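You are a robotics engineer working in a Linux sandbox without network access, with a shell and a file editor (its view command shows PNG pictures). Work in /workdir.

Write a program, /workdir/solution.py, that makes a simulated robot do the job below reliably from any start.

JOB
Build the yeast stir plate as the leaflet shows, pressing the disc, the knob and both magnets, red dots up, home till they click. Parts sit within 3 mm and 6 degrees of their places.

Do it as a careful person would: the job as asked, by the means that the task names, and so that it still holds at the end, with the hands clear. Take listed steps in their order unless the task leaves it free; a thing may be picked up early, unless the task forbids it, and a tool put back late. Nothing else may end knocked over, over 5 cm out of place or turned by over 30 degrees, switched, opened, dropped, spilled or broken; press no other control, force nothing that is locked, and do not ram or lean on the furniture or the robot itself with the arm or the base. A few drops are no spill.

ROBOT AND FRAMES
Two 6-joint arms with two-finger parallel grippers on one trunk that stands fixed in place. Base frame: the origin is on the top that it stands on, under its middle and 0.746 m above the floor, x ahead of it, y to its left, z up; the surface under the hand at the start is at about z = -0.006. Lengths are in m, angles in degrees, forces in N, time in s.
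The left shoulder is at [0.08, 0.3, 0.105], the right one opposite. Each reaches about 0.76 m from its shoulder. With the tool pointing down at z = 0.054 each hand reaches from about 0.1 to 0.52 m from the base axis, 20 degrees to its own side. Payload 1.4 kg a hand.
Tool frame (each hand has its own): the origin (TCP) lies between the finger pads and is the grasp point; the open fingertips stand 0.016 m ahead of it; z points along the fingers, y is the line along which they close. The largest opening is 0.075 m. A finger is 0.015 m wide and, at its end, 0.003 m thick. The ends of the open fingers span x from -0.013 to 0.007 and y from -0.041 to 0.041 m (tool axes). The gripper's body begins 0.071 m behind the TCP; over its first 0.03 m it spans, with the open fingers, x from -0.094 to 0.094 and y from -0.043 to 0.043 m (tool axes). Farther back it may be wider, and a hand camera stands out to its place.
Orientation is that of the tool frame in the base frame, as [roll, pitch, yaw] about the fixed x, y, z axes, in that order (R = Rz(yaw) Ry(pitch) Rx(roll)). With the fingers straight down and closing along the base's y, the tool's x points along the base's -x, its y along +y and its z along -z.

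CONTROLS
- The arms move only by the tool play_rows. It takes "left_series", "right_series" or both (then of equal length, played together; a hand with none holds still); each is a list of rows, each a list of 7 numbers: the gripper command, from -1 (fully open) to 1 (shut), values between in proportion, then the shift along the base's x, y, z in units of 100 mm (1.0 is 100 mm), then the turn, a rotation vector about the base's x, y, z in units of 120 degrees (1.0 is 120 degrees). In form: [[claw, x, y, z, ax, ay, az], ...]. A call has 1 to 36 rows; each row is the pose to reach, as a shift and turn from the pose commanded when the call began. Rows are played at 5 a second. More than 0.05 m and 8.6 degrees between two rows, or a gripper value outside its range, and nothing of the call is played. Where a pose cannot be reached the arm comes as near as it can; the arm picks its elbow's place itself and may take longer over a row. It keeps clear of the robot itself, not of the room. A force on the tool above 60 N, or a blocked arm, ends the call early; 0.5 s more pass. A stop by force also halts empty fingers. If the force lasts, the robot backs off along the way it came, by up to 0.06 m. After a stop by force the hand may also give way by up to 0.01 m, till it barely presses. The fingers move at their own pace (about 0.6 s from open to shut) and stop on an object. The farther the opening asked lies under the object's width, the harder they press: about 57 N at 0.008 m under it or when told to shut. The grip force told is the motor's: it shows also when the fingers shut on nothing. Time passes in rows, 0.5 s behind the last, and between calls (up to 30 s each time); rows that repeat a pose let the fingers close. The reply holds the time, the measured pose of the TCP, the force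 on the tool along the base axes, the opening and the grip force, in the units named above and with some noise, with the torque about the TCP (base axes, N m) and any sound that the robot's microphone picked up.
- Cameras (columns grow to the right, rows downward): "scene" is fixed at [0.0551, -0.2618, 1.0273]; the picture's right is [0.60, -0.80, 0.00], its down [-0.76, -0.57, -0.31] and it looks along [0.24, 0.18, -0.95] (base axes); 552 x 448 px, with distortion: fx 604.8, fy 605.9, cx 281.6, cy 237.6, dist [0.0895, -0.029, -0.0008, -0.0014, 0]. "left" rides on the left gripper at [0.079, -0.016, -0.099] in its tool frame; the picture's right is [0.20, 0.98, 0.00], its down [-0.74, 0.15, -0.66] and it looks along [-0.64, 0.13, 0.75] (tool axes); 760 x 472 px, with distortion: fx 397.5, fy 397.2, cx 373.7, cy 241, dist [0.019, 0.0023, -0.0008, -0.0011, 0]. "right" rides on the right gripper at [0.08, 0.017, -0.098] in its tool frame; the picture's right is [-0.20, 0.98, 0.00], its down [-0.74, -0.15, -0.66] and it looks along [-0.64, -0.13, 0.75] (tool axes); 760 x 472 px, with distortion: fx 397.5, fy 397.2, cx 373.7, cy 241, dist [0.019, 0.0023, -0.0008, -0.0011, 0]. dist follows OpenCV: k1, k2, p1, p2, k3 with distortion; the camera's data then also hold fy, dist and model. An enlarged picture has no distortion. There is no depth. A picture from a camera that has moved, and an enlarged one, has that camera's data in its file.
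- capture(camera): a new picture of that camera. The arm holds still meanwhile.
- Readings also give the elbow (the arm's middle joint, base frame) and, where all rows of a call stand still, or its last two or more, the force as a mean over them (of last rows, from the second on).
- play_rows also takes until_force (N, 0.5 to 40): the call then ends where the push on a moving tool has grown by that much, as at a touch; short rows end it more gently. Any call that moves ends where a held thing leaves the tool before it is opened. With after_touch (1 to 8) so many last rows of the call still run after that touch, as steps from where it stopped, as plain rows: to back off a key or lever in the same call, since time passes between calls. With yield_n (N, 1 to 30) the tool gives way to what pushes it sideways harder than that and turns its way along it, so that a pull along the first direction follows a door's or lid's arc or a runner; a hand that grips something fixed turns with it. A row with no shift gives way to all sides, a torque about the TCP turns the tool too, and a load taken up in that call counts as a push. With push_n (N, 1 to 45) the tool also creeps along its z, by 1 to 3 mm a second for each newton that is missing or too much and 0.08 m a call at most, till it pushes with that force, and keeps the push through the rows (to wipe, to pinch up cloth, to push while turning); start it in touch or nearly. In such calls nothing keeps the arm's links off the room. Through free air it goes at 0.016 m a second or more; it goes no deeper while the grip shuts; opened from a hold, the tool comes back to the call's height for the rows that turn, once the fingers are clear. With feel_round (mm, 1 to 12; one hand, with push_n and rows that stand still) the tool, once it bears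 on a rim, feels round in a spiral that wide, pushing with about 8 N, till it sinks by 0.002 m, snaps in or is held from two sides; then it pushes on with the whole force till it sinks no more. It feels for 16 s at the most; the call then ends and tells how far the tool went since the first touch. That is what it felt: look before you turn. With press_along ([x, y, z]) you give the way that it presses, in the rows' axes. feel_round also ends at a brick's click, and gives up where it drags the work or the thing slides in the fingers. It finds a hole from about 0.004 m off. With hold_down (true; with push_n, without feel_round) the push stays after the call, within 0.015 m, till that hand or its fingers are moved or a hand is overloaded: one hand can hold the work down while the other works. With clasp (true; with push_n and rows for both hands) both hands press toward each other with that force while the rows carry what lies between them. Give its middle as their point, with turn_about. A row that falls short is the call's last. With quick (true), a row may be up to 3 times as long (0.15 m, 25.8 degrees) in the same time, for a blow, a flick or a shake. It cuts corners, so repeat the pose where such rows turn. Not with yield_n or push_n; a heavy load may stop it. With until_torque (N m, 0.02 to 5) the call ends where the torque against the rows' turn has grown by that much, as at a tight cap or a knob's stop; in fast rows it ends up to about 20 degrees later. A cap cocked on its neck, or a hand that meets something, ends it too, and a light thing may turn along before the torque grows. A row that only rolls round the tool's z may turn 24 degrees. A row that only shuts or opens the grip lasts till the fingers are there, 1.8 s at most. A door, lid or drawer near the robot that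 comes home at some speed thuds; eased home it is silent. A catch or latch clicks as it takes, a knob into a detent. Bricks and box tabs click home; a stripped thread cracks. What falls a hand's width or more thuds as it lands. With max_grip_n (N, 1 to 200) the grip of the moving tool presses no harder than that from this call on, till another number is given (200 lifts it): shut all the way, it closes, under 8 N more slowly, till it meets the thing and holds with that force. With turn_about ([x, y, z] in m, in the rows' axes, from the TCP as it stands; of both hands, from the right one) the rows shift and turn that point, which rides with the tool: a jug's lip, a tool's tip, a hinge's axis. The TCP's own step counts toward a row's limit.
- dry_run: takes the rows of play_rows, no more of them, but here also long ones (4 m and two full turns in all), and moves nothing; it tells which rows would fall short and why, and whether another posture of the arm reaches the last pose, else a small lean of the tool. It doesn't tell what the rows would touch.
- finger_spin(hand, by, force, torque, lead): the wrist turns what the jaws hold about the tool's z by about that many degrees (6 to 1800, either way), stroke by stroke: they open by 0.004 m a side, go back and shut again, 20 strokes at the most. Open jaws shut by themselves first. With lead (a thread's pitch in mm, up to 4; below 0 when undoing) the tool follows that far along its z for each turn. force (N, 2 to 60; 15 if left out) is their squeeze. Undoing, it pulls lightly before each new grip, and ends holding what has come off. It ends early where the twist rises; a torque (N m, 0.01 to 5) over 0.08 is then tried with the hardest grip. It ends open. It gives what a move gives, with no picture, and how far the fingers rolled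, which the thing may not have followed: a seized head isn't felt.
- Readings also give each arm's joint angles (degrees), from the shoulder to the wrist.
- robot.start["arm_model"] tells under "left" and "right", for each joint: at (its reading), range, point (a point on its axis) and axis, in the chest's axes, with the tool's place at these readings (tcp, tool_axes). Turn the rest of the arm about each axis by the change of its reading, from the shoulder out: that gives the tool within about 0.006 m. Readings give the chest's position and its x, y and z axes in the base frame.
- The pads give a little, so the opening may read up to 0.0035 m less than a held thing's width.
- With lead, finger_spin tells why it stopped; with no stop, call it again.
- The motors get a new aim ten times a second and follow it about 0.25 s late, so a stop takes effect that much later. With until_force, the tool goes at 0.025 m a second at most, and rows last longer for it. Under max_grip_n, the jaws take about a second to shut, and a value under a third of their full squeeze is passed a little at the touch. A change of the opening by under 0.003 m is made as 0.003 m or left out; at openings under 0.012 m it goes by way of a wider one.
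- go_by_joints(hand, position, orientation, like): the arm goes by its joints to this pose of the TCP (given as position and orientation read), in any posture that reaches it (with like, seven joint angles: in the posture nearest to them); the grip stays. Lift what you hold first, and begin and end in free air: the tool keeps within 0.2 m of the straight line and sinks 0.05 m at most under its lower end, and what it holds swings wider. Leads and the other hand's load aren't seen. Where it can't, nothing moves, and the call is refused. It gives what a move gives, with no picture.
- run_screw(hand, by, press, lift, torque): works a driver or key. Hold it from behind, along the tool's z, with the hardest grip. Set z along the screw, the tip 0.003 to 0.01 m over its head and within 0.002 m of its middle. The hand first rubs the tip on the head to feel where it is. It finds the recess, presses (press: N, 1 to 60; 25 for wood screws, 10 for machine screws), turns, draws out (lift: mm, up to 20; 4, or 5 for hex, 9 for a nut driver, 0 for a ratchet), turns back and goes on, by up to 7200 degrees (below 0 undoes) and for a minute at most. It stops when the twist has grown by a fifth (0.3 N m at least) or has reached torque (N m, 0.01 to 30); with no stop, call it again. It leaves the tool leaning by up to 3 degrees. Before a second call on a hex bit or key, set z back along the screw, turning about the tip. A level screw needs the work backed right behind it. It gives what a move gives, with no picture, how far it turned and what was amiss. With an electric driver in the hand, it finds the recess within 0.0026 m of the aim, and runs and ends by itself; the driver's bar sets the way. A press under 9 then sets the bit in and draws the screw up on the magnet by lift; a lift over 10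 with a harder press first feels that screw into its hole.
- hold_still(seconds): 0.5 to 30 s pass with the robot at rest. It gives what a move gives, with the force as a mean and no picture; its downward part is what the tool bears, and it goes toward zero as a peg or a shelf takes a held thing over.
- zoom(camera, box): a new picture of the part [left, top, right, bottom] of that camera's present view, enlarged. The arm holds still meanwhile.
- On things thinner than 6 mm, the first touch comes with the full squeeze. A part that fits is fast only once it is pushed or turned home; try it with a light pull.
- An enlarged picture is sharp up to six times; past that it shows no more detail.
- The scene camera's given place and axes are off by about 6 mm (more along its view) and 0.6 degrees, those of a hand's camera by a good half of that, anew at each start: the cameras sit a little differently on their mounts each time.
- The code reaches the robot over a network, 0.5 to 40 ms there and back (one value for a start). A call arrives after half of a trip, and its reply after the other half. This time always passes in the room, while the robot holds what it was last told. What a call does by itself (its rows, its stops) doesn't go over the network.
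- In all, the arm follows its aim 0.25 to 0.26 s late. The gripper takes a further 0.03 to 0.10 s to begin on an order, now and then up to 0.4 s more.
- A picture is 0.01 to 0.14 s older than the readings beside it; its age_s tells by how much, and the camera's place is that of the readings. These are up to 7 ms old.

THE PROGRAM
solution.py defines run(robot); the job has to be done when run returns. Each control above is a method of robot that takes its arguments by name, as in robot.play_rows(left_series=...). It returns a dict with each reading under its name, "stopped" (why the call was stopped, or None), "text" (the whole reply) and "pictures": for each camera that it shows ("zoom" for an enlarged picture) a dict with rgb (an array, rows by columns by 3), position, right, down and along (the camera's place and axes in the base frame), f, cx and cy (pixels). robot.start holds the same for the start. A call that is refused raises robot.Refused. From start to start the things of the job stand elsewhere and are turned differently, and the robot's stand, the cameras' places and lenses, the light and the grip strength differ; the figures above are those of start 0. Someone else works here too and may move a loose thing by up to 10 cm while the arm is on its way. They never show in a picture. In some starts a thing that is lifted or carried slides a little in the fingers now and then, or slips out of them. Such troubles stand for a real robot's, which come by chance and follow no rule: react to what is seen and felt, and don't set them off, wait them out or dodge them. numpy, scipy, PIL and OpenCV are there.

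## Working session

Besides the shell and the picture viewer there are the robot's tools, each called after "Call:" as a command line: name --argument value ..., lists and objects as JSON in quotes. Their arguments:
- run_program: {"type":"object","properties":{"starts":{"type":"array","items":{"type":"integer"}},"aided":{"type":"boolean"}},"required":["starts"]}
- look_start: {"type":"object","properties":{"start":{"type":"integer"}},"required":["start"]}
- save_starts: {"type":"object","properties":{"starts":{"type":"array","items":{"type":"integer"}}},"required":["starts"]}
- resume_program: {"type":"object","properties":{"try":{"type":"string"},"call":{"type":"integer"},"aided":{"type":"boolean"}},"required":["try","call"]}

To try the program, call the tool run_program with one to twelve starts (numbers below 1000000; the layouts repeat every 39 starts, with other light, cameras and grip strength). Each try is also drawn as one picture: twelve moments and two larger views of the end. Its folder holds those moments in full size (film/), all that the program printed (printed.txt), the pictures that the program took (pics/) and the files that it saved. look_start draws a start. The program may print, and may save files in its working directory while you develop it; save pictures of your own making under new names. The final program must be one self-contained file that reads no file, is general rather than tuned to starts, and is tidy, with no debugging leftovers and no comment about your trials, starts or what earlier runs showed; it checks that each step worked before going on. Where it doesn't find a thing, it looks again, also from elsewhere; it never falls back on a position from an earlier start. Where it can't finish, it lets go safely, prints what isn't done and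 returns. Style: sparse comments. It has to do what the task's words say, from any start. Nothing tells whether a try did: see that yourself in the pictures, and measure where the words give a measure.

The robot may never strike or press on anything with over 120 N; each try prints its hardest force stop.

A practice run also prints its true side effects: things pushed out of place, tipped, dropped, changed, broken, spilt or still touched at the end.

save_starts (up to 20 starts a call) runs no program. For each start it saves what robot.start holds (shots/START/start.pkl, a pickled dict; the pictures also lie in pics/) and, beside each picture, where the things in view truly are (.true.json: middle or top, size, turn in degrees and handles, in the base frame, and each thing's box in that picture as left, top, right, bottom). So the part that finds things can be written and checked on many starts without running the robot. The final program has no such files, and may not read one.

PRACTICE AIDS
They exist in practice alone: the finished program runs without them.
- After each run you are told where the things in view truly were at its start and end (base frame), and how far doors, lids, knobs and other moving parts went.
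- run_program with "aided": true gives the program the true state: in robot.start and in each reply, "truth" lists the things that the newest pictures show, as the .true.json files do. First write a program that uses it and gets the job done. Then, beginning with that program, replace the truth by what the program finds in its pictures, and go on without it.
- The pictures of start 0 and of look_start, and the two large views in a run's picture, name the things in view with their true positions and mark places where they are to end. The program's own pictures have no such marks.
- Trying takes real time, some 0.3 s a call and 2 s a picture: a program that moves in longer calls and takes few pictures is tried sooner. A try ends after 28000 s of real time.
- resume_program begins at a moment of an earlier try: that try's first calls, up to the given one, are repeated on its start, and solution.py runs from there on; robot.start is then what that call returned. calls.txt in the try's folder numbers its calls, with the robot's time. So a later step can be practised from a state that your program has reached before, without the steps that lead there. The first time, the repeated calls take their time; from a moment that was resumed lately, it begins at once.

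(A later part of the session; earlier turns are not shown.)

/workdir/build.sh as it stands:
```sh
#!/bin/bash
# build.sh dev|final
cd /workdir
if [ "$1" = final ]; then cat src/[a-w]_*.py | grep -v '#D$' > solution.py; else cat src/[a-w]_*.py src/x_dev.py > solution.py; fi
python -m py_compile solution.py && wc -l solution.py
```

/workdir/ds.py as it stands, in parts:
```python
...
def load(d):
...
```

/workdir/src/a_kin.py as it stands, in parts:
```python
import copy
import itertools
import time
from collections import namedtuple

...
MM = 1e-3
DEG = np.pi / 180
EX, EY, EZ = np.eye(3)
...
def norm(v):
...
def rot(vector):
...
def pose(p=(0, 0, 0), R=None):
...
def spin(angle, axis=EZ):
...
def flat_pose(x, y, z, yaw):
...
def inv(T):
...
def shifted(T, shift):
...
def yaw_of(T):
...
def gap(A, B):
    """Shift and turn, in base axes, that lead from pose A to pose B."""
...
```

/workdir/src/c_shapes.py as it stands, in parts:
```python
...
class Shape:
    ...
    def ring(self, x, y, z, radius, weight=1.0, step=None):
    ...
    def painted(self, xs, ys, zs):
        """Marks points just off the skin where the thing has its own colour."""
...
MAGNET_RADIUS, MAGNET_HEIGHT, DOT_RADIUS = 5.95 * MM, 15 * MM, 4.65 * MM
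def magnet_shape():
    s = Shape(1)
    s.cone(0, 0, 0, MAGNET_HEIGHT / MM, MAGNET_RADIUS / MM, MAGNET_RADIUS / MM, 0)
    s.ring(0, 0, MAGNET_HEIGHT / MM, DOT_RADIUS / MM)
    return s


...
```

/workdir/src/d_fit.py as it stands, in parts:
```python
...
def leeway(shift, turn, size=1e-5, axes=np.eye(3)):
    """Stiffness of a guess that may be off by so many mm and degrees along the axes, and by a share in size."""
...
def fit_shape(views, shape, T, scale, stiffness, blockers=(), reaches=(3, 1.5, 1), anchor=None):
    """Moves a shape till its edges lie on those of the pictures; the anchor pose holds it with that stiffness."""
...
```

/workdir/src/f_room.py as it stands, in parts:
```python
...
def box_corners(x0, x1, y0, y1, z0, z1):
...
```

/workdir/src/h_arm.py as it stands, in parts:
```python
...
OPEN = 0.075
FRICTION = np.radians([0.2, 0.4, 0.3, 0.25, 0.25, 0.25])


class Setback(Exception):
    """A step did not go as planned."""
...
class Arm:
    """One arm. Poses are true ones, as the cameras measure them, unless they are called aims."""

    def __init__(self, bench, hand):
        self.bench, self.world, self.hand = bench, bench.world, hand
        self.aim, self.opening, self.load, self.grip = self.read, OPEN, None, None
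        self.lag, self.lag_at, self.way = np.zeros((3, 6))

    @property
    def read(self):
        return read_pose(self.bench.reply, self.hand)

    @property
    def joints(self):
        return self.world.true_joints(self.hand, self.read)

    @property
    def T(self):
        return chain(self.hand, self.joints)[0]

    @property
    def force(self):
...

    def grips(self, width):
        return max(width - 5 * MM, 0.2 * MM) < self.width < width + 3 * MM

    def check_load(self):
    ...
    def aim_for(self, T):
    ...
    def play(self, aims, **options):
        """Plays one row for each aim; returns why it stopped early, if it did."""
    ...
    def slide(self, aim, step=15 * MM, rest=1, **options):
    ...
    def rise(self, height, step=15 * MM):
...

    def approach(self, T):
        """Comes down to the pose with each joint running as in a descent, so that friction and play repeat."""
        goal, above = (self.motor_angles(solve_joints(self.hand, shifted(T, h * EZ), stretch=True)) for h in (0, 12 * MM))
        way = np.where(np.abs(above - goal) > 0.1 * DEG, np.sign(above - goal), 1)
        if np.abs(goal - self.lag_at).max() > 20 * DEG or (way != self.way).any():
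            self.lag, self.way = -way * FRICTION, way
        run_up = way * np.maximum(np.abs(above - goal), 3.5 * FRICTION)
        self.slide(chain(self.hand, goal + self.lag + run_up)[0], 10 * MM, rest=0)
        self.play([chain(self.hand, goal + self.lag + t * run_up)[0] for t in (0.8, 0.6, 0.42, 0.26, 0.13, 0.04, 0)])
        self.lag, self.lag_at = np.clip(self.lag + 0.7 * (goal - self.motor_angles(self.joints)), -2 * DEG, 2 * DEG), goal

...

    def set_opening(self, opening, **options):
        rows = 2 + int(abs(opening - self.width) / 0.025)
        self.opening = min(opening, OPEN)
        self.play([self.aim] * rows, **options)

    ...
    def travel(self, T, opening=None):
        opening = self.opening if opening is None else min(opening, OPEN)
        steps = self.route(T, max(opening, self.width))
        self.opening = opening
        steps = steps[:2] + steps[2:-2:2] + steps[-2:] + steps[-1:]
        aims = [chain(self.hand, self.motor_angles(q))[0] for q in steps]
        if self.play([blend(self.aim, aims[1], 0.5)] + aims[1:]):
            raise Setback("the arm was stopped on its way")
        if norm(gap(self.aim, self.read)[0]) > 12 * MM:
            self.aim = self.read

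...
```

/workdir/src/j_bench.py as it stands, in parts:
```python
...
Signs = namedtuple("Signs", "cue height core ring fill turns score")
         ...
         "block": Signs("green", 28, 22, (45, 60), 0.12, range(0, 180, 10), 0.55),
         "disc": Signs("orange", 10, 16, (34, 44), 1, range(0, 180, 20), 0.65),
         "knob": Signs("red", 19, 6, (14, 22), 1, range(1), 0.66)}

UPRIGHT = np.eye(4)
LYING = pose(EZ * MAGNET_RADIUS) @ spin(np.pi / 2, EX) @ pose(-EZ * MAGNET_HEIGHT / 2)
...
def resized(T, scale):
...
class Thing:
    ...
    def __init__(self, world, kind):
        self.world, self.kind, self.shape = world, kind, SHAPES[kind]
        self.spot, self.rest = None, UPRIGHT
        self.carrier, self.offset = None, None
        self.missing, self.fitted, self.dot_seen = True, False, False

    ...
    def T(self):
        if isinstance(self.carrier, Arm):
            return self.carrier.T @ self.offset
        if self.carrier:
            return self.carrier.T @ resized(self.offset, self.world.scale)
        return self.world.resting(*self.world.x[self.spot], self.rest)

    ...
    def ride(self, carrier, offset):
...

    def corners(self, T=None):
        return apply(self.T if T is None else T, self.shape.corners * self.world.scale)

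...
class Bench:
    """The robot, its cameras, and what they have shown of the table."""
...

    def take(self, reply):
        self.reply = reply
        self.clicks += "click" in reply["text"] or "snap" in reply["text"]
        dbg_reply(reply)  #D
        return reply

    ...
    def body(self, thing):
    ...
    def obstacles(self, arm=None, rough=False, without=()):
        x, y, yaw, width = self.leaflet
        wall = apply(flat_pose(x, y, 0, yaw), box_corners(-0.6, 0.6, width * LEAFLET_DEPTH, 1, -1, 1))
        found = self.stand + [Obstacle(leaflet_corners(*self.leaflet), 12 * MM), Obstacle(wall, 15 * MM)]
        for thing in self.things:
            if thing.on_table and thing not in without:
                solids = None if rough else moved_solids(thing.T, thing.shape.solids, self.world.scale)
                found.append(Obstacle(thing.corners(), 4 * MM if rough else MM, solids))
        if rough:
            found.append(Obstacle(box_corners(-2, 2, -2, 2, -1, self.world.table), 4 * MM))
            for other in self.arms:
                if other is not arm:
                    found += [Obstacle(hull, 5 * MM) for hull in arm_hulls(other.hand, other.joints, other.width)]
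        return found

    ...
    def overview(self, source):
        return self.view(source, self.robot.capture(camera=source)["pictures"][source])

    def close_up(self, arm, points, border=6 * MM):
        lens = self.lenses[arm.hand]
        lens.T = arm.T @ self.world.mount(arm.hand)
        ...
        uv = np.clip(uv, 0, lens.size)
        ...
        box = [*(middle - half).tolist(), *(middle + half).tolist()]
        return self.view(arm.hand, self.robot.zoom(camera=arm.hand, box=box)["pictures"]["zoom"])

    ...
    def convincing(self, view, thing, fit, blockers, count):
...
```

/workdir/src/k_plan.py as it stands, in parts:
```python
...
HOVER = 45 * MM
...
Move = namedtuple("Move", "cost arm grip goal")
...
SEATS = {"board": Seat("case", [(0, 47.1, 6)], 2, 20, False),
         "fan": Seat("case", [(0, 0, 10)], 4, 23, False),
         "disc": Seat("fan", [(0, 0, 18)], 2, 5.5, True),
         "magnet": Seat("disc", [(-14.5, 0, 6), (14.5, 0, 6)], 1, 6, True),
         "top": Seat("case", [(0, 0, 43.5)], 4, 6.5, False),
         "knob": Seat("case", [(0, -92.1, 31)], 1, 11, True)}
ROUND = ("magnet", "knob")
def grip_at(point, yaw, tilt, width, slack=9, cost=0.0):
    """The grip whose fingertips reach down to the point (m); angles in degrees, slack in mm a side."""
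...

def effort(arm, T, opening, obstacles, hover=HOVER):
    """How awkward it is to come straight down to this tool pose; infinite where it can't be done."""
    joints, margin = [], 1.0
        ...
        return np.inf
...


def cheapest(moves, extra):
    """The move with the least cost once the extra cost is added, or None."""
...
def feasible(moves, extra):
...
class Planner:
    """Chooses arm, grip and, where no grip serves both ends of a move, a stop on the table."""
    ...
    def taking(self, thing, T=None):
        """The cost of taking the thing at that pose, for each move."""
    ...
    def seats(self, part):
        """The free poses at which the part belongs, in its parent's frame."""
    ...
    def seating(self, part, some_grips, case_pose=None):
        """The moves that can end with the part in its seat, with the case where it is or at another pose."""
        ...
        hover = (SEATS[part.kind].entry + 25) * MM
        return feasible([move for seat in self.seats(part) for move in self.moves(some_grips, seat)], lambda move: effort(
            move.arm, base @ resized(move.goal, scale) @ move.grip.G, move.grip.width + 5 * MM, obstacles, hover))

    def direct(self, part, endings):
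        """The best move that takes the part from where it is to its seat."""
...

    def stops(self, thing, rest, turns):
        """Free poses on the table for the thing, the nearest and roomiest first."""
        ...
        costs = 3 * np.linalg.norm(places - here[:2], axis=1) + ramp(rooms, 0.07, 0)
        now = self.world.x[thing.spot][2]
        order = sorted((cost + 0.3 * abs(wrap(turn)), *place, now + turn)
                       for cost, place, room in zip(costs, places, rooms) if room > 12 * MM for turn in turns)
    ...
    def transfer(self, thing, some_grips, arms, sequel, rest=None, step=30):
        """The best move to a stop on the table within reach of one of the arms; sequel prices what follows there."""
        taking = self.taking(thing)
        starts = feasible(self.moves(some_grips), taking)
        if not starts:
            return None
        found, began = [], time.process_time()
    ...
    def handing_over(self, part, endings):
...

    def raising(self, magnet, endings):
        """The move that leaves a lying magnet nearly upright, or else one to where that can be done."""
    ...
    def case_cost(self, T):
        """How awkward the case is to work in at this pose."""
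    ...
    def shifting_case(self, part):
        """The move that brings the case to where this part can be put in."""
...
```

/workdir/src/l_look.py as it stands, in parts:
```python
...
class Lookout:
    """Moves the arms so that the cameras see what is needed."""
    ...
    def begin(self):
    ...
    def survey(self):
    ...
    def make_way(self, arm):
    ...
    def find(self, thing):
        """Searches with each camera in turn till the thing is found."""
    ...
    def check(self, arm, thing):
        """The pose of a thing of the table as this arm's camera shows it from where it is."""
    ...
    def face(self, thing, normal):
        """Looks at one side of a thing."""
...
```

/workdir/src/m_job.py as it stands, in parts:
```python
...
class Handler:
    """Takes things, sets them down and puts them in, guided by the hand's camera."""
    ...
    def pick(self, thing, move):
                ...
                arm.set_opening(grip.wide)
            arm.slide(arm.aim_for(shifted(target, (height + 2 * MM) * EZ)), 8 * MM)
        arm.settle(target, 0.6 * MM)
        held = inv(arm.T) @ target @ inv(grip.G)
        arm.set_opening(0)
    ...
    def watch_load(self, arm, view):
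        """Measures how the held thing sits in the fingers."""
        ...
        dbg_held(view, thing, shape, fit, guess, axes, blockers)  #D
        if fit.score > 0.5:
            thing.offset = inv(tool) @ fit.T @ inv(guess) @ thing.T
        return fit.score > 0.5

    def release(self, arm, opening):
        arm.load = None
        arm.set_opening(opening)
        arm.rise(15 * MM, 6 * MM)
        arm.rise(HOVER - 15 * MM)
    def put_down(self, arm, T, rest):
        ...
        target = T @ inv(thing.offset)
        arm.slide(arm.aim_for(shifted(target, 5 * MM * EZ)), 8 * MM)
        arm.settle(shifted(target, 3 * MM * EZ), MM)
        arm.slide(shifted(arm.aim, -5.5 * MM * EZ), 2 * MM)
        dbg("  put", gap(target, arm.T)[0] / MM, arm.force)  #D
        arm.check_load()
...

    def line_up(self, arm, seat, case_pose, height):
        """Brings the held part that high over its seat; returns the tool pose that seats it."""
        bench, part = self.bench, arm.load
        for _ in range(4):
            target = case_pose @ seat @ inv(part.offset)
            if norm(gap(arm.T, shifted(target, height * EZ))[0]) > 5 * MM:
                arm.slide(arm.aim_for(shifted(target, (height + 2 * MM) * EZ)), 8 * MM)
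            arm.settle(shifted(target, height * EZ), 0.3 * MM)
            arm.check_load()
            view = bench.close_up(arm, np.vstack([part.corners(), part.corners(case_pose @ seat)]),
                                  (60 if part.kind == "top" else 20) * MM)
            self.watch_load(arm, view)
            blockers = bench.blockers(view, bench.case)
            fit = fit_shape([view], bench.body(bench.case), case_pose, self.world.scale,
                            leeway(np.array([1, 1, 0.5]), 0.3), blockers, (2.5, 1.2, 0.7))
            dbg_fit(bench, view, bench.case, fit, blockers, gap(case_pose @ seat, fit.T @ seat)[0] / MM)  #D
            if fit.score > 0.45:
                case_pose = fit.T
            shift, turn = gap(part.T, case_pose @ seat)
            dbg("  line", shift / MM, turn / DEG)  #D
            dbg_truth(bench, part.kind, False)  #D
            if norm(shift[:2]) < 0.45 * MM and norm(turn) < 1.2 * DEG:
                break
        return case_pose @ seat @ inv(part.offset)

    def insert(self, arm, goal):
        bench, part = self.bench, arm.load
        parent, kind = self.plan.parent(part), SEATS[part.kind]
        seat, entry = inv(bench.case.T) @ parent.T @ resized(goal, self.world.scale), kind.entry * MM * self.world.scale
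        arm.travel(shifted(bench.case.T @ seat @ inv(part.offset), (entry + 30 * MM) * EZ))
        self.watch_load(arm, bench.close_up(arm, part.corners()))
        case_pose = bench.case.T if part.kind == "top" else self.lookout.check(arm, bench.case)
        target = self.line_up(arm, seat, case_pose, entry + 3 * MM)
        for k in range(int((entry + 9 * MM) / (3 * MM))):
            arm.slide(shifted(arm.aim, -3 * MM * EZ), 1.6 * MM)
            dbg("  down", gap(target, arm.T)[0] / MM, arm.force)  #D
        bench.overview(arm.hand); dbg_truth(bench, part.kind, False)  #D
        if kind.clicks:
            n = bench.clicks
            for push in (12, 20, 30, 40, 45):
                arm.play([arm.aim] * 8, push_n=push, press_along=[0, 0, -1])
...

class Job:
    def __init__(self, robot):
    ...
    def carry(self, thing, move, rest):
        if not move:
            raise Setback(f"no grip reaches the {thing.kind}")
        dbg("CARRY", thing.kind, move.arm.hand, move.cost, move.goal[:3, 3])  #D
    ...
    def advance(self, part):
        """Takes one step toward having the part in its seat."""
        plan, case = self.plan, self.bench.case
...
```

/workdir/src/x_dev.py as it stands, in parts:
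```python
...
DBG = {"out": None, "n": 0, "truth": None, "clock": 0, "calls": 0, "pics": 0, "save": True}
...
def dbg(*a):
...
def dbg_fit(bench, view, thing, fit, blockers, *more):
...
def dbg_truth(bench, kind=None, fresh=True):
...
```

```bash
cd /workdir && python - <<'E'
p='src/h_arm.py';s=open(p).read()
a=s.index("    def approach(");b=s.index("    def set_opening")
s=s[:a]+'''    def nudge(self, shift, turn=np.zeros(3)):
        if self.slide(pose(self.aim[:3, 3] + shift, rot(turn) @ self.aim[:3, :3]), 2 * MM, rest=0):
            raise Setback("the arm was stopped")

    def settle(self, T, within=0.5 * MM):
        """Goes to a pose close by and nudges the aim till the tool rests there in spite of friction."""
        shift, turn = gap(self.T, T)
        if norm(shift) > 5 * MM or norm(turn) > 2 * DEG:
            self.slide(self.aim_for(shifted(T, MM * EZ)), 8 * MM)
        for _ in range(14):
            shift, turn = gap(self.T, T)
            if norm(shift * [1, 1, 0.5]) < within and norm(turn) < 0.7 * DEG or self.strain > 12 * MM:
                break
            self.nudge(0.5 * shift, 0.5 * turn)
        if norm(shift) > 4 * MM:
            raise Setback("the hand does not get to its place")

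    def relax(self):
        self.slide(self.read, 8 * MM)

'''+s[b:]
s=s.replace("FRICTION = np.radians([0.2, 0.4, 0.3, 0.25, 0.25, 0.25])\n","")
s=s.replace("        self.lag, self.lag_at, self.way = np.zeros((3, 6))\n","")
s=s.replace('''    def grips(self''','''    @property
    def strain(self):
        return norm(gap(self.aim, self.read)[0])

    def grips(self''')
s=s.replace("if norm(gap(self.aim, self.read)[0]) > 12 * MM:","if self.strain > 12 * MM:")
open(p,'w').write(s)
p='src/k_plan.py';s=open(p).read()
s=s.replace("[(0, 0, 18)], 2, 5.5","[(0, 0, 18.6)], 2, 5")
s=s.replace('''def effort(''','''def presses(part):
    """Shut fingers set on top of a part."""
    top = part.shape.corners[:, 2].max() * part.world.scale
    return [grip_at((0, 0, top), yaw, tilt, 0, 0, abs(tilt) / 10) for yaw in range(0, 360, 15) for tilt in (0, 10, -10, 20)]


def effort(''')
open(p,'w').write(s)
p='src/c_shapes.py';s=open(p).read()
s=s.replace('''    s.ring(0, 0, MAGNET_HEIGHT / MM, DOT_RADIUS / MM)
''','''    s.ring(0, 0, MAGNET_HEIGHT / MM, DOT_RADIUS / MM, step=0.5)
    s.painted((-2, 0, 2), (-2, 0, 2), (MAGNET_HEIGHT / MM,))
''').replace("MAGNET_RADIUS / MM, MAGNET_RADIUS / MM, 0)","MAGNET_RADIUS / MM, MAGNET_RADIUS / MM, 0.3)")
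open(p,'w').write(s)
p='src/j_bench.py';s=open(p).read()
s=s.replace('''range(1), 0.66)}''','''range(1), 0.66),
         "magnet": Signs("red", 8, 5, (14, 22), 0.7, range(0, 360, 10), 0.55)}''')
s=s.replace("box_corners(-2, 2, -2, 2, -1, self.world.table), 4 * MM)","box_corners(-2, 2, -2, 2, -1, self.world.table), 20 * MM)")
open(p,'w').write(s)

p='src/m_job.py';s=open(p).read()
s=s.replace('''            arm.slide(arm.aim_for(shifted(target, (height + 2 * MM) * EZ)), 8 * MM)
        arm.settle(target, 0.6 * MM)
''','''            arm.settle(shifted(target, height * EZ), 0.5 * MM + height / 6)
''')
s=s.replace('''        arm.slide(arm.aim_for(shifted(target, 5 * MM * EZ)), 8 * MM)
        arm.settle(shifted(target, 3 * MM * EZ), MM)
        arm.slide(shifted(arm.aim, -5.5 * MM * EZ), 2 * MM)
''','''        arm.settle(shifted(target, 3 * MM * EZ), MM)
        arm.nudge((target[2, 3] - arm.T[2, 3] - 4 * MM) * EZ)
''')
s=s.replace('''        arm.load = None
        arm.set_opening(opening)''','''        arm.load = None
        arm.relax()
        arm.set_opening(opening)''')
a=s.index("    def line_up(");b=s.index("class Job")
s=s[:a]+'''    def line_up(self, arm, seat, case_pose, height):
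        """Brings the held part that high over its seat; returns the tool pose that seats it."""
        bench, part = self.bench, arm.load
        for _ in range(4):
            arm.settle(shifted(case_pose @ seat @ inv(part.offset), height * EZ), 0.45 * MM)
            arm.check_load()
            view = bench.close_up(arm, np.vstack([part.corners(), part.corners(case_pose @ seat)]),
                                  (60 if part.kind == "top" else 20) * MM)
            self.watch_load(arm, view)
            blockers = bench.blockers(view, bench.case)
            fit = fit_shape([view], bench.body(bench.case), case_pose, self.world.scale,
                            leeway(np.array([1, 1, 0.5]), 0.3), blockers, (3, 1.5, 0.7))
            dbg_fit(bench, view, bench.case, fit, blockers, gap(case_pose @ seat, fit.T @ seat)[0] / MM)  #D
            if fit.score > 0.45:
                case_pose = fit.T
            shift, turn = gap(part.T, case_pose @ seat)
            dbg("  line", shift / MM, turn / DEG)  #D
            dbg_truth(bench, part.kind, False)  #D
            if norm(shift[:2]) < 0.7 * MM and norm(turn) < 1.2 * DEG:
                break
        return case_pose @ seat @ inv(part.offset)

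    def lower(self, arm, target):
        """Lowers the tool toward the pose, keeping it in line, till it bears on something; returns what is left."""
        held_up = 0.0
        while held_up < 6 * MM and arm.T[2, 3] > target[2, 3] - 3 * MM:
            (shift, turn), before = gap(arm.T, target), arm.T[2, 3]
            arm.nudge(0.4 * shift * [1, 1, 0] * (held_up < 3 * MM) - 2 * MM * EZ, 0.3 * turn * (held_up < 3 * MM))
            held_up = max(held_up + 1.8 * MM - (before - arm.T[2, 3]), 0)
        dbg("  lowered", gap(target, arm.T)[0] / MM, arm.force)  #D
        return arm.T[2, 3] - target[2, 3]

    def feel_round(self, arm, target, depth):
        """Rubs the part round on what it bears on till it sinks to that height over its seat."""
        centre = arm.aim
        for radius in np.array([2, 3, 4, 5]) * MM:
            for quarter in np.split(np.linspace(0, 2 * np.pi, 16), 4):
                arm.play([shifted(centre, radius * np.array([np.cos(a), np.sin(a), 0])) for a in quarter])
                dbg("    feel", gap(target, arm.T)[0] / MM, arm.force)  #D
                if arm.T[2, 3] - target[2, 3] < depth:
                    arm.nudge(gap(arm.aim, arm.read)[0] * [1, 1, 0])
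                    return True
        return False

    def press(self, arm, target, force, clicks):
        """Presses down, with that force at the most, till there are more clicks."""
        while self.bench.clicks == clicks and arm.force[2] < force and arm.strain < 0.13 \\
                and arm.T[2, 3] > target[2, 3] - 5 * MM:
            if arm.slide(shifted(arm.aim, -5 * MM * EZ), 2 * MM, rest=2):
                break
            dbg("    press", gap(target, arm.T)[0] / MM, arm.force)  #D
        arm.relax()
        return self.bench.clicks > clicks

    def insert(self, arm, goal):
        bench, part = self.bench, arm.load
        parent, kind = self.plan.parent(part), SEATS[part.kind]
        seat, entry = inv(bench.case.T) @ parent.T @ resized(goal, self.world.scale), kind.entry * MM * self.world.scale
        arm.travel(shifted(bench.case.T @ seat @ inv(part.offset), (entry + 30 * MM) * EZ))
        self.watch_load(arm, bench.close_up(arm, part.corners()))
        case_pose = bench.case.T if part.kind == "top" else self.lookout.check(arm, bench.case)
        target, clicks = self.line_up(arm, seat, case_pose, entry + 3 * MM), bench.clicks
        left = self.lower(arm, target)
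        if left > entry - 1.5 * MM:
            if not self.feel_round(arm, target, left - 2 * MM):
                raise Setback(f"the {part.kind} does not go in")
            self.lower(arm, target)
        part.clicked = self.press(arm, target, 22 if kind.clicks else 6, clicks)
        part.ride(parent, goal)
        self.release(arm, arm.grip.width + 5 * MM)
        self.inspect(arm, part)

    def inspect(self, arm, part):
        """Measures how the part sits in its seat."""
        bench, scale = self.bench, self.world.scale
        arm.set_opening(max(arm.width, 45 * MM))
        home = self.lookout.check(arm, bench.case) @ inv(bench.case.T) @ part.T
        view = bench.close_up(arm, part.corners(home), 12 * MM)
        blockers = bench.blockers(view, part)
        fits = [fit_shape([view], part.shape, shifted(home, h * MM * EZ), scale,
                          leeway(np.array([0.5, 0.5, 3]), np.array([1, 1, 3])), blockers, (2.5, 1.2, 0.7)) for h in (0, 4, 8)]
        fit = max(fits, key=lambda f: f.score + 0.1 * (f is fits[0]))
        shift, turn = gap(home, fit.T)
        dbg_fit(bench, view, part, fit, blockers, "SEATED", shift / MM, turn / DEG, part.clicked)  #D
        dbg_truth(bench, part.kind, False)  #D


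'''+s[b:]
open(p,'w').write(s)
E
./build.sh dev
cat > o.sh <<'E'
#!/bin/bash
# o.sh run [from-regex] [exclude-regex]
sed -n "/${2:-FIT\|CARRY}/,\$p" runs/$1/out.txt | grep -vE "${3:-^$}" | sed 's/\[ */[/g; s/  */ /g; s/ \]/]/g' | cut -c1-${W:-170}
E
chmod +x o.sh
```

```text
2221 solution.py
```

Call:
run_program --starts '[0]' --aided true

```text
start 0: the program crashed; ended at 233 s after 182 calls; force stops 0; side effects: none; picture: runs/019_start0/film.png
truly, at the start (base frame, m): stir plate case middle [0.297, -0.174, 0.019], turned -79.0 degrees; speed board middle [0.218, 0.037, 0.018], turned -109.0 degrees; fan middle [0.259, -0.06, 0.006], turned -34.0 degrees; stir plate top middle [0.401, -0.325, 0.004], turned -22.0 degrees; magnet disc middle [0.35, 0.171, 0.0], turned 162.0 degrees; magnet middle [0.419, -0.136, 0.0], turned 3.0 degrees; magnet middle [0.368, -0.002, 0.0], turned -71.0 degrees; speed knob middle [0.372, -0.46, 0.004], turned 28.0 degrees; leaflet middle [0.576, -0.078, 0.118], turned -86.0 degrees; dried wort tub middle [0.578, 0.565, 0.064], turned -83.0 degrees; slotted block middle [0.218, 0.037, 0.002], turned -109.0 degrees
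truly, at the end (base frame, m): stir plate case middle [0.297, -0.174, 0.019], turned -79.0 degrees; speed board middle [0.366, -0.16, 0.018], turned 101.0 degrees; fan middle [0.321, -0.169, 0.015], turned -169.0 degrees; stir plate top middle [0.401, -0.325, 0.004], turned -22.0 degrees; magnet disc middle [0.321, -0.169, 0.027], turned 101.0 degrees; magnet middle [0.418, -0.223, 0.0], turned 3.0 degrees; magnet middle [0.368, -0.002, 0.0], turned -71.0 degrees; speed knob middle [0.372, -0.46, 0.004], turned 28.0 degrees; leaflet middle [0.576, -0.078, 0.118], turned -86.0 degrees; slotted block middle [0.218, 0.037, 0.002], turned -109.0 degrees
Traceback (most recent call last):
  File "solution.py", line 2218, in run
    try: _run(Spy(robot))
         ~~~~^^^^^^^^^^^^
  File "solution.py", line 2143, in run
    Job(robot).work()
    ~~~~~~~~~~~~~~~^^
  File "solution.py", line 2133, in work
    self.advance(part)
    ~~~~~~~~~~~~^^^^^^
  File "solution.py", line 2118, in advance
    self.carry(part, *plan.raising(part, endings))
    ~~~~~~~~~~^^^^^^^^^^^^^^^^^^^^^^^^^^^^^^^^^^^^
  File "solution.py", line 2102, in carry
    self.handler.pick(thing, move)
    ~~~~~~~~~~~~~~~~~^^^^^^^^^^^^^
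  File "solution.py", line 1946, in pick
    seen = self.level(root, self.lookout.check(arm, root))
                            ~~~~~~~~~~~~~~~~~~^^^^^^^^^^^
  File "solution.py", line 1915, in check
    raise Setback(f"the {thing.kind} is not where it was")
<run_path>.Setback: the magnet is not where it was
```

```bash
cd /workdir && ./o.sh 019_start0 "" "pick|fit.* [01].[0-9]*$"
```

```text
36|68 FIT board right 2.015 0.0
54|86 width 0.7 1.549 [0.03 -0.12 -0.86]
58|94 held f042 board 0.89 n92 [-0.14 0.02 0.36] [0.21 0.31 0.21]
63|98 held f044 board 0.87 n90 [-0.04 -0.18 0.3] [0.08 -0.06 -0.28]
63|98 fit f045 case 0.75 n197 [-0.73 0.74 0.15]
63|98 line [-0.3 0.56 -22.39] [-0.04 0.2 0.55]
63|98 TRUTH board(-0.6,47.7 z29.9 yaw-180 tilt0)
79|112 lowered [0.17 0.37 -1.16] [0.6 0.1 5.4]
80|114 press [0.28 0.26 -1.26] [2.9 1. 8.6]
88|121 fit f047 board 0.82 n103 SEATED [0.58 0.23 -0.35] [-0.23 -0.81 0.3] False
88|121 TRUTH board(-0.6,47.7 z6.2 yaw-180 tilt0)
88|121 FIT fan right 1.0 0.0
100|138 width 57.1 58.142 [-0.45 0.04 0.53]
104|146 held f050 fan 0.95 n225 [-0.09 -0.13 -0.48] [-0.1 -0.48 0.08]
111|151 held f052 fan 0.91 n216 [0.33 0.13 0.02] [-0.05 -0.07 -0.01]
111|151 fit f053 case 0.83 n194 [-0.19 0.41 0.11]
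111|151 line [-0.2 0.37 -25.33] [0.04 -0.06 0.26]
111|151 TRUTH fan(-0.3,0.3 z36.2 yaw-90 tilt0)
128|167 lowered [0.25 0.51 -0.12] [2.2 0.9 5.7]
129|168 press [0.26 0.3 -0.18] [2.3 0.8 9.1]
137|175 fit f055 fan 0.87 n224 SEATED [0. -0.26 0.43] [0.02 -0.18 0.14] False
137|175 TRUTH fan(-0.3,0.3 z10.3 yaw-90 tilt0)
137|175 FIT disc left 1.976 -24.0
149|192 width 45.2 46.479 [-0.36 -0.24 0.45]
153|198 held f058 disc 0.99 n154 [-0.33 0.13 0.07] [-0.05 0.25 0.06]
160|203 held f060 disc 0.96 n149 [-0.14 0.02 -0.05] [-0.01 -0.11 0.02]
160|203 fit f061 case 0.80 n335 [0.26 -0.13 -0.44]
160|203 line [0.47 -0.01 -8.72] [0.13 0.28 -0.12]
160|203 TRUTH disc(0.7,0.1 z37.2 yaw-180 tilt0)
168|210 lowered [0.22 -0.24 0.94] [1.9 -2. 2.5]
169|212 TEXT ['heard: snap']
169|212 press [0.03 0.35 -0.32] [2.2 -2.7 3.9]
177|219 fit f063 disc 0.99 n175 SEATED [-0.16 0.13 -0.01] [0.02 0.12 -0.2] True
177|219 TRUTH disc(-0.3,0.3 z28.9 yaw-180 tilt0)
177|219 transfer magnet 9 25 0.572
177|219 CARRY magnet right 2.674 [0.25 -0.35 -0.]
180|233 magnet f064 [0.43 -0.13] k 0 0.00 rival 0.00 lying 0.00 up 0.00
181|233 magnet f065 [0.43 -0.13] k 0 0.00 rival 0.00 lying 0.00 up 0.00
182|233 register right
182|233 state s=0.968 z=-9.1 case(11,2,0) top(10,2,-0) fan(10,2,0) block(11,2,-0) board(10,2,-180) disc(10,2,0) knob(10,1,-0) magnet?(13,91,-3) magnet(11,1,0)
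182|233 Traceback (most recent call last):
 File "solution.py", line 2218, in run
 try: _run(Spy(robot))
 ~~~~^^^^^^^^^^^^
 File "solution.py", line 2143, in run
 Job(robot).work()
 ~~~~~~~~~~~~~~~^^
 File "solution.py", line 2133, in work
 self.advance(part)
 ~~~~~~~~~~~~^^^^^^
 File "solution.py", line 2118, in advance
 self.carry(part, *plan.raising(part, endings))
 ~~~~~~~~~~^^^^^^^^^^^^^^^^^^^^^^^^^^^^^^^^^^^^
 File "solution.py", line 2102, in carry
 ~~~~~~~~~~~~~~~~~^^^^^^^^^^^^^
 seen = self.level(root, self.lookout.check(arm, root))
 ~~~~~~~~~~~~~~~~~~^^^^^^^^^^^
 File "solution.py", line 1915, in check
 raise Setback(f"the {thing.kind} is not where it was")
<run_path>.Setback: the magnet is not where it was
```

```bash
cd /workdir && python - <<'E'
p='src/k_plan.py';s=open(p).read()
s=s.replace("        now = self.world.x[thing.spot][2]\n","        now = yaw_of(thing.T @ inv(thing.rest))\n")
s=s.replace('''        starts = feasible(self.moves(some_grips), taking)
        if not starts:
''','''        starts = [Move(0, thing.holder, some_grips[0], None)] if thing.holder else feasible(self.moves(some_grips), taking)
        if not starts:
''')
s=s.replace('''    def stops(self''','''    def going_on(self, part):
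        """The best way to its seat for a part that is already held."""
        grip = part.holder.grip._replace(G=inv(part.offset))
        turns = np.radians(np.arange(0, 360, 15 if part.kind in ROUND else 360))
        endings = [move._replace(goal=move.goal @ spin(a)) for a in turns
                   for move in self.seating(part, [grip._replace(G=spin(a) @ grip.G)]) if move.arm is part.holder]
        return min(endings, key=lambda move: move.cost, default=None)

    def stops(self''')
s=s.replace('''    def raising(self''','''    def setting_down(self, thing):
        return self.transfer(thing, [thing.holder.grip], [thing.holder], lambda T: 0)

    def pressing(self, part):
        return cheapest(self.moves(presses(part)), self.taking(part))

    def raising(self''')
s=s.replace('''        return feasible([move for seat in self.seats(part) for move in self.moves(some_grips, seat)], lambda move: effort(
''','''        moves = [move for seat in self.seats(part) for move in self.moves(some_grips, seat)]
        if part is bench.top:  # it hides all of the case but a console beside the fingers
            moves = [move._replace(cost=move.cost + 4 * abs((move.goal @ move.grip.G)[0, 1])) for move in moves]
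        return feasible(moves, lambda move: effort(
''')
open(p,'w').write(s)

p='src/j_bench.py';s=open(p).read()
s=s.replace('''        if isinstance(self.carrier, Arm):
            return self.carrier.T @ self.offset
''','''        if self.holder:
            return self.holder.T @ self.offset
''')
s=s.replace('''    @property
    def root(self):''','''    @property
    def holder(self):
        return self.carrier if isinstance(self.carrier, Arm) else None

    @property
    def root(self):''')
s=s.replace("self.missing, self.fitted, self.dot_seen = True, False, False","self.missing, self.dot_seen, self.clicked, self.fitted = True, False, False, False")
s=s.replace('''    def corners(self, T=None):''','''    def lose(self):
        self.spot, self.carrier, self.missing, self.clicked = None, None, True, False

    def corners(self, T=None):''')
s=s.replace('''    def take(self, reply):
        self.reply = reply
''','''    def take(self, reply):
        self.reply = {**self.reply, **reply}
''')
s=s.replace('self.robot.capture(camera=source)["pictures"]','self.take(self.robot.capture(camera=source))["pictures"]')
s=s.replace('self.robot.zoom(camera=arm.hand, box=box)["pictures"]','self.take(self.robot.zoom(camera=arm.hand, box=box))["pictures"]')
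open(p,'w').write(s)

p='src/l_look.py';s=open(p).read()
s=s.replace('''        raise Setback(f"the {thing.kind} is not where it was")''','''        raise (Setback if thing.missing else Replan)(f"the {thing.kind} is not where it was")''')
open(p,'w').write(s)

p='src/m_job.py';s=open(p).read()
a=s.index("    def insert(")
s=s[:a]+'''    def insert(self, arm, parent, goal, entry, force):
        """Sets the held part into its place on the parent and presses it with that force."""
        bench, part, base = self.bench, arm.load, parent.root
        seat, entry = inv(base.T) @ parent.T @ resized(goal, self.world.scale), entry * MM * self.world.scale
        self.lookout.make_way(arm)
        arm.travel(shifted(base.T @ seat @ inv(part.offset), (entry + 30 * MM) * EZ))
        self.watch_load(arm, bench.close_up(arm, part.corners()))
        base_pose, clicks = base.T if part is bench.top else self.lookout.check(arm, base), bench.clicks
        for _ in range(3):
            base_pose = self.line_up(arm, base, base_pose, seat, entry + 3 * MM)
            target = base_pose @ seat @ inv(part.offset)
            left = self.lower(arm, target)
            if left > entry - 1.5 * MM and bench.clicks == clicks and self.feel_round(arm, target, left - 2 * MM):
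                left = self.lower(arm, target)
            if left < entry - 1.5 * MM or bench.clicks > clicks:
                break
            arm.relax()
        else:
            raise Setback(f"the {part.kind} does not go in")
        part.clicked = self.press(arm, target, force, clicks)
        part.ride(parent, goal)
        self.release(arm, arm.grip.width + 5 * MM)

    def push_home(self, part, move):
        """Presses a part that sits in its seat with the shut fingertips."""
        arm, clicks = move.arm, self.bench.clicks
        self.lookout.make_way(arm)
        arm.travel(shifted(part.T @ move.grip.G, HOVER * EZ), 0)
        target = self.lookout.check(arm, part.root) @ inv(part.root.T) @ part.T @ move.grip.G
        arm.settle(shifted(target, 4 * MM * EZ))
        self.lower(arm, target)
        part.clicked = self.press(arm, target, 48 if SEATS[part.kind].clicks else 12, clicks)
        arm.rise(HOVER)

    def inspect(self, arm, part):
        """Measures how far the part stands out of its seat; None if it isn't seen there."""
        bench, scale = self.bench, self.world.scale
        arm.set_opening(max(arm.width, 45 * MM))
        home = self.lookout.check(arm, bench.case) @ inv(bench.case.T) @ part.T
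        view = bench.close_up(arm, part.corners(home), 12 * MM)
        blockers = bench.blockers(view, part)
        fits = [fit_shape([view], part.shape, shifted(home, h * MM * EZ), scale,
                          leeway(np.array([0.5, 0.5, 3]), np.array([1, 1, 3])), blockers, (2.5, 1.2, 0.7)) for h in (0, 4, 8)]
        fit = max(fits, key=lambda f: f.score + 0.1 * (f is fits[0]))
        shift, turn = gap(home, fit.T)
        dbg("  SEATED", part.kind, shift / MM, turn / DEG, part.clicked)  #D
        dbg_truth(bench, part.kind, False)  #D
        if not bench.convincing(view, part, fit, blockers, 0.1):
            return None
        if part is bench.fan or part is bench.disc:
            part.offset = part.offset @ flat_pose(*(shift @ home[:3, :3])[:2] / scale, 0, turn[2])
        return max(shift[2], norm(shift[:2])) + norm(turn[:2]) * np.ptp(part.shape.corners[:, 0]) / 2
'''
s=s.replace('''    def line_up(self, arm, seat, case_pose, height):
        """Brings the held part that high over its seat; returns the tool pose that seats it."""''','''    def line_up(self, arm, base, case_pose, seat, height):
        """Brings the held part that high over its seat on the base; returns the base's pose as seen from there."""''')
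s=s.replace("        return case_pose @ seat @ inv(part.offset)\n","        return case_pose\n")
a=s.index("    def line_up(");b=s.index("    def lower(")
s=s[:a]+s[a:b].replace("bench.case","base").replace("case_pose","base_pose")+s[b:]
s=s.replace('''        if fit.score > 0.5:
            thing.offset = inv(tool) @ fit.T @ inv(guess) @ thing.T
        return fit.score > 0.5
''','''        if fit.score > 0.5:
            thing.offset = inv(tool) @ fit.T @ inv(guess) @ thing.T
''')
open(p,'w').write(s)
E
mv src/m_job.py src/m_handle.py
cat > src/n_job.py <<'E'


# ------------------------------------------------------------------ the job

class Job:
    def __init__(self, robot):
        self.bench = bench = Bench(robot)
        self.plan, self.lookout = Planner(bench), Lookout(bench)
        self.handler = Handler(bench, self.plan, self.lookout)
        self.steps = [bench.board, bench.fan, bench.disc, *bench.magnets, bench.top, bench.knob]

    def carry(self, thing, move, rest):
        if not move:
            raise Setback(f"no grip reaches the {thing.kind}")
        dbg("CARRY", thing.kind, move.arm.hand, move.cost, move.goal[:3, 3])  #D
        if not thing.holder:
            self.handler.pick(thing, move)
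        self.handler.put_down(move.arm, move.goal, rest)

    def put_in(self, part, move):
        dbg("FIT", part.kind, move.arm.hand, move.cost, -np.arcsin(move.grip.G[2, 0]) / DEG)  #D
        seat = SEATS[part.kind]
        if not part.holder:
            self.handler.pick(part, move)
        self.handler.insert(move.arm, self.plan.parent(part), move.goal, seat.entry, 22 if seat.clicks else 6)
        self.finish(part, move.arm)

    def finish(self, part, arm):
        """Checks a part in its seat, and presses it home if need be."""
        for pressed in range(3):
            proud = self.handler.inspect(arm, part)
            if proud is None and not part.clicked:
                part.lose()
                raise Setback(f"the {part.kind} is not in its seat")
            part.fitted = part.clicked or proud < 1.8 * MM and (pressed == 2 or not SEATS[part.kind].clicks)
            move = not part.fitted and pressed < 2 and self.plan.pressing(part)
            if not move:
                break
            self.handler.push_home(part, move)
            arm = move.arm

    def advance(self, part):
        """Takes one step toward having the part in its seat."""
        plan, case = self.plan, self.bench.case
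        self.lookout.find(case)
        if part.holder:
            move = part.rest is UPRIGHT and plan.going_on(part)
            return self.put_in(part, move) if move else self.carry(part, plan.setting_down(part), part.rest)
        self.lookout.find(part)
        standing = copy.copy(part)
        standing.rest = UPRIGHT
        move, endings = plan.direct(standing, plan.seating(part, grips(standing)))
        if not endings or part.kind == "board" and (not move or plan.case_cost(case.T) > 2):
            self.carry(case, plan.shifting_case(part), UPRIGHT)
        elif part.rest is LYING:
            if not part.dot_seen:
                self.lookout.face(part, part.T[:3, 2])
            self.carry(part, *plan.raising(part, endings))
        elif move:
            self.put_in(part, move)
        else:
            self.carry(part, plan.handing_over(part, endings), UPRIGHT)

    def recover(self):
        for arm in self.bench.arms:
            arm.relax()
            if arm.load and not arm.grips(arm.grip.width):
                arm.load.lose()
                arm.load = None
        self.lookout.survey()

    def work(self):
        self.lookout.begin()
        for part in self.steps:
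            for _ in range(8):
                try:
                    self.advance(part)
                except Replan as trouble:
                    dbg("REPLAN", trouble)  #D
                except Setback as trouble:
                    dbg("SETBACK", trouble)  #D
                    self.recover()
                if part.fitted:
                    break
            else:
                break
        self.lookout.survey()
        dbg_truth(self.bench)  #D


def run(robot):
    Job(robot).work()
E
./build.sh dev
```

```text
2303 solution.py
```

Call:
run_program --starts '[0]' --aided true

```text
start 0: the program crashed; ended at 5 s after 3 calls; force stops 0; side effects: none; picture: runs/020_start0/film.png
truly, at the start (base frame, m): stir plate case middle [0.297, -0.174, 0.019], turned -79.0 degrees; speed board middle [0.218, 0.037, 0.018], turned -109.0 degrees; fan middle [0.259, -0.06, 0.006], turned -34.0 degrees; stir plate top middle [0.401, -0.325, 0.004], turned -22.0 degrees; magnet disc middle [0.35, 0.171, 0.0], turned 162.0 degrees; magnet middle [0.419, -0.136, 0.0], turned 3.0 degrees; magnet middle [0.368, -0.002, 0.0], turned -71.0 degrees; speed knob middle [0.372, -0.46, 0.004], turned 28.0 degrees; leaflet middle [0.576, -0.078, 0.118], turned -86.0 degrees; dried wort tub middle [0.578, 0.565, 0.064], turned -83.0 degrees; slotted block middle [0.218, 0.037, 0.002], turned -109.0 degrees
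truly, at the end (base frame, m): stir plate case middle [0.297, -0.174, 0.019], turned -79.0 degrees; speed board middle [0.218, 0.037, 0.018], turned -109.0 degrees; fan middle [0.259, -0.06, 0.006], turned -34.0 degrees; stir plate top middle [0.401, -0.325, 0.004], turned -22.0 degrees; magnet disc middle [0.35, 0.171, 0.0], turned 162.0 degrees; magnet middle [0.419, -0.136, 0.0], turned 3.0 degrees; magnet middle [0.368, -0.002, 0.0], turned -71.0 degrees; speed knob middle [0.372, -0.46, 0.004], turned 28.0 degrees; slotted block middle [0.218, 0.037, 0.002], turned -109.0 degrees; leaflet middle [0.576, -0.078, 0.118], turned -86.0 degrees; dried wort tub middle [0.578, 0.565, 0.064], turned -83.0 degrees
Traceback (most recent call last):
  File "solution.py", line 2300, in run
    try: _run(Spy(robot))
         ~~~~^^^^^^^^^^^^
  File "solution.py", line 2225, in run
    Job(robot).work()
    ~~~~~~~~~~~~~~~^^
  File "solution.py", line 2206, in work
    self.lookout.begin()
    ~~~~~~~~~~~~~~~~~~^^
  File "solution.py", line 1860, in begin
    bench.learn_leaflet(bench.overview("scene"))
                        ~~~~~~~~~~~~~~^^^^^^^^^
  File "solution.py", line 1421, in overview
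    return self.view(source, self.take(self.robot.capture(camera=source))["pictures"][source])
                             ~~~~~~~~~^^^^^^^^^^^^^^^^^^^^^^^^^^^^^^^^^^^
  File "solution.py", line 1377, in take
    dbg_reply(reply)  #D
    ~~~~~~~~~^^^^^^^
  File "solution.py", line 2236, in dbg_reply
    DBG["clock"] = r["clock"]
                   ~^^^^^^^^^
KeyError: 'clock'
```

```bash
cd /workdir && ./o.sh 020_start0 "CARRY" "fit.* [01].[0-9]*$|enlarged" | head -120
```

```text
(no output)
```

```bash
cd /workdir && python - <<'E'
p='src/j_bench.py';s=open(p).read()
s=s.replace('''self.clicks += "click" in reply["text"] or "snap" in reply["text"]''','''self.clicks += bool(re.search("heard.*(click|snap)", reply["text"]))''')
open(p,'w').write(s)
p='src/a_kin.py';s=open(p).read()
s=s.replace("import itertools\n","import itertools\nimport re\n")
open(p,'w').write(s)
p='src/x_dev.py';s=open(p).read()
s=s.replace('''    DBG["clock"] = r["clock"]
''','''    if "clock" not in r:
        if "heard" in r["text"]: dbg("  TEXT in picture", r["text"])
        return
    DBG["clock"] = r["clock"]
''')
open(p,'w').write(s)
E
./build.sh dev
```

```text
2307 solution.py
```

Call:
run_program --starts '[0]' --aided true

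```text
start 0: the program crashed; ended at 126 s after 95 calls; force stops 0; side effects: none; picture: runs/021_start0/film.png
truly, at the start (base frame, m): stir plate case middle [0.297, -0.174, 0.019], turned -79.0 degrees; speed board middle [0.218, 0.037, 0.018], turned -109.0 degrees; fan middle [0.259, -0.06, 0.006], turned -34.0 degrees; stir plate top middle [0.401, -0.325, 0.004], turned -22.0 degrees; magnet disc middle [0.35, 0.171, 0.0], turned 162.0 degrees; magnet middle [0.419, -0.136, 0.0], turned 3.0 degrees; magnet middle [0.368, -0.002, 0.0], turned -71.0 degrees; speed knob middle [0.372, -0.46, 0.004], turned 28.0 degrees; leaflet middle [0.576, -0.078, 0.118], turned -86.0 degrees; dried wort tub middle [0.578, 0.565, 0.064], turned -83.0 degrees; slotted block middle [0.218, 0.037, 0.002], turned -109.0 degrees
truly, at the end (base frame, m): stir plate case middle [0.297, -0.174, 0.019], turned -79.0 degrees; speed board middle [0.365, -0.16, 0.018], turned 101.0 degrees; fan middle [0.259, -0.06, 0.006], turned -34.0 degrees; stir plate top middle [0.401, -0.325, 0.004], turned -22.0 degrees; magnet disc middle [0.35, 0.171, 0.0], turned 162.0 degrees; magnet middle [0.419, -0.136, 0.0], turned 3.0 degrees; magnet middle [0.368, -0.002, 0.0], turned -71.0 degrees; speed knob middle [0.372, -0.46, 0.004], turned 28.0 degrees; leaflet middle [0.576, -0.078, 0.118], turned -86.0 degrees; slotted block middle [0.218, 0.037, 0.002], turned -109.0 degrees
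Traceback (most recent call last):
  File "solution.py", line 2304, in run
    try: _run(Spy(robot))
         ~~~~^^^^^^^^^^^^
  File "solution.py", line 2226, in run
    Job(robot).work()
    ~~~~~~~~~~~~~~~^^
  File "solution.py", line 2211, in work
    self.advance(part)
    ~~~~~~~~~~~~^^^^^^
  File "solution.py", line 2194, in advance
    self.put_in(part, move)
    ~~~~~~~~~~~^^^^^^^^^^^^
  File "solution.py", line 2160, in put_in
    self.finish(part, move.arm)
    ~~~~~~~~~~~^^^^^^^^^^^^^^^^
  File "solution.py", line 2165, in finish
    proud = self.handler.inspect(arm, part)
  File "solution.py", line 2130, in inspect
    if not bench.convincing(view, part, fit, blockers, 0.1):
           ~~~~~~~~~~~~~~~~^^^^^^^^^^^^^^^^^^^^^^^^^^^^^^^^
  File "solution.py", line 1497, in convincing
    signs = SIGNS[thing.kind]
            ~~~~~^^^^^^^^^^^^
KeyError: 'board'
```

```bash
cd /workdir && ./o.sh 021_start0 "CARRY" "fit.* [01].[0-9]*$|enlarged|state|regis" | head -120
```

```text
(no output)
```

```bash
cd /workdir && sed -i 's/^         "disc": Signs("orange"/         "board": Signs("green", 3, 16, (40, 50), 0.7, range(0, 360, 10), 0.55),\n&/' src/j_bench.py && ./build.sh dev
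```

```text
2308 solution.py
```

Call:
run_program --starts '[0]' --aided true

```text
start 0: the program ran to its end; ended at 505 s after 446 calls; force stops 0; side effects: none; picture: runs/022_start0/film.png
truly, at the start (base frame, m): stir plate case middle [0.297, -0.174, 0.019], turned -79.0 degrees; speed board middle [0.218, 0.037, 0.018], turned -109.0 degrees; fan middle [0.259, -0.06, 0.006], turned -34.0 degrees; stir plate top middle [0.401, -0.325, 0.004], turned -22.0 degrees; magnet disc middle [0.35, 0.171, 0.0], turned 162.0 degrees; magnet middle [0.419, -0.136, 0.0], turned 3.0 degrees; magnet middle [0.368, -0.002, 0.0], turned -71.0 degrees; speed knob middle [0.372, -0.46, 0.004], turned 28.0 degrees; leaflet middle [0.576, -0.078, 0.118], turned -86.0 degrees; dried wort tub middle [0.578, 0.565, 0.064], turned -83.0 degrees; slotted block middle [0.218, 0.037, 0.002], turned -109.0 degrees
truly, at the end (base frame, m): stir plate case middle [0.297, -0.174, 0.019], turned -79.0 degrees; speed board middle [0.365, -0.16, 0.018], turned 101.0 degrees; fan middle [0.321, -0.17, 0.015], turned -169.0 degrees; stir plate top middle [0.401, -0.325, 0.004], turned -22.0 degrees; magnet disc middle [0.321, -0.17, 0.027], turned 101.0 degrees; magnet middle [0.319, -0.154, 0.037], turned 167.0 degrees; magnet middle [0.368, -0.002, 0.0], turned -71.0 degrees; speed knob middle [0.372, -0.46, 0.004], turned 28.0 degrees; slotted block middle [0.218, 0.037, 0.002], turned -109.0 degrees; dried wort tub middle [0.578, 0.565, 0.064], turned -83.0 degrees
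```

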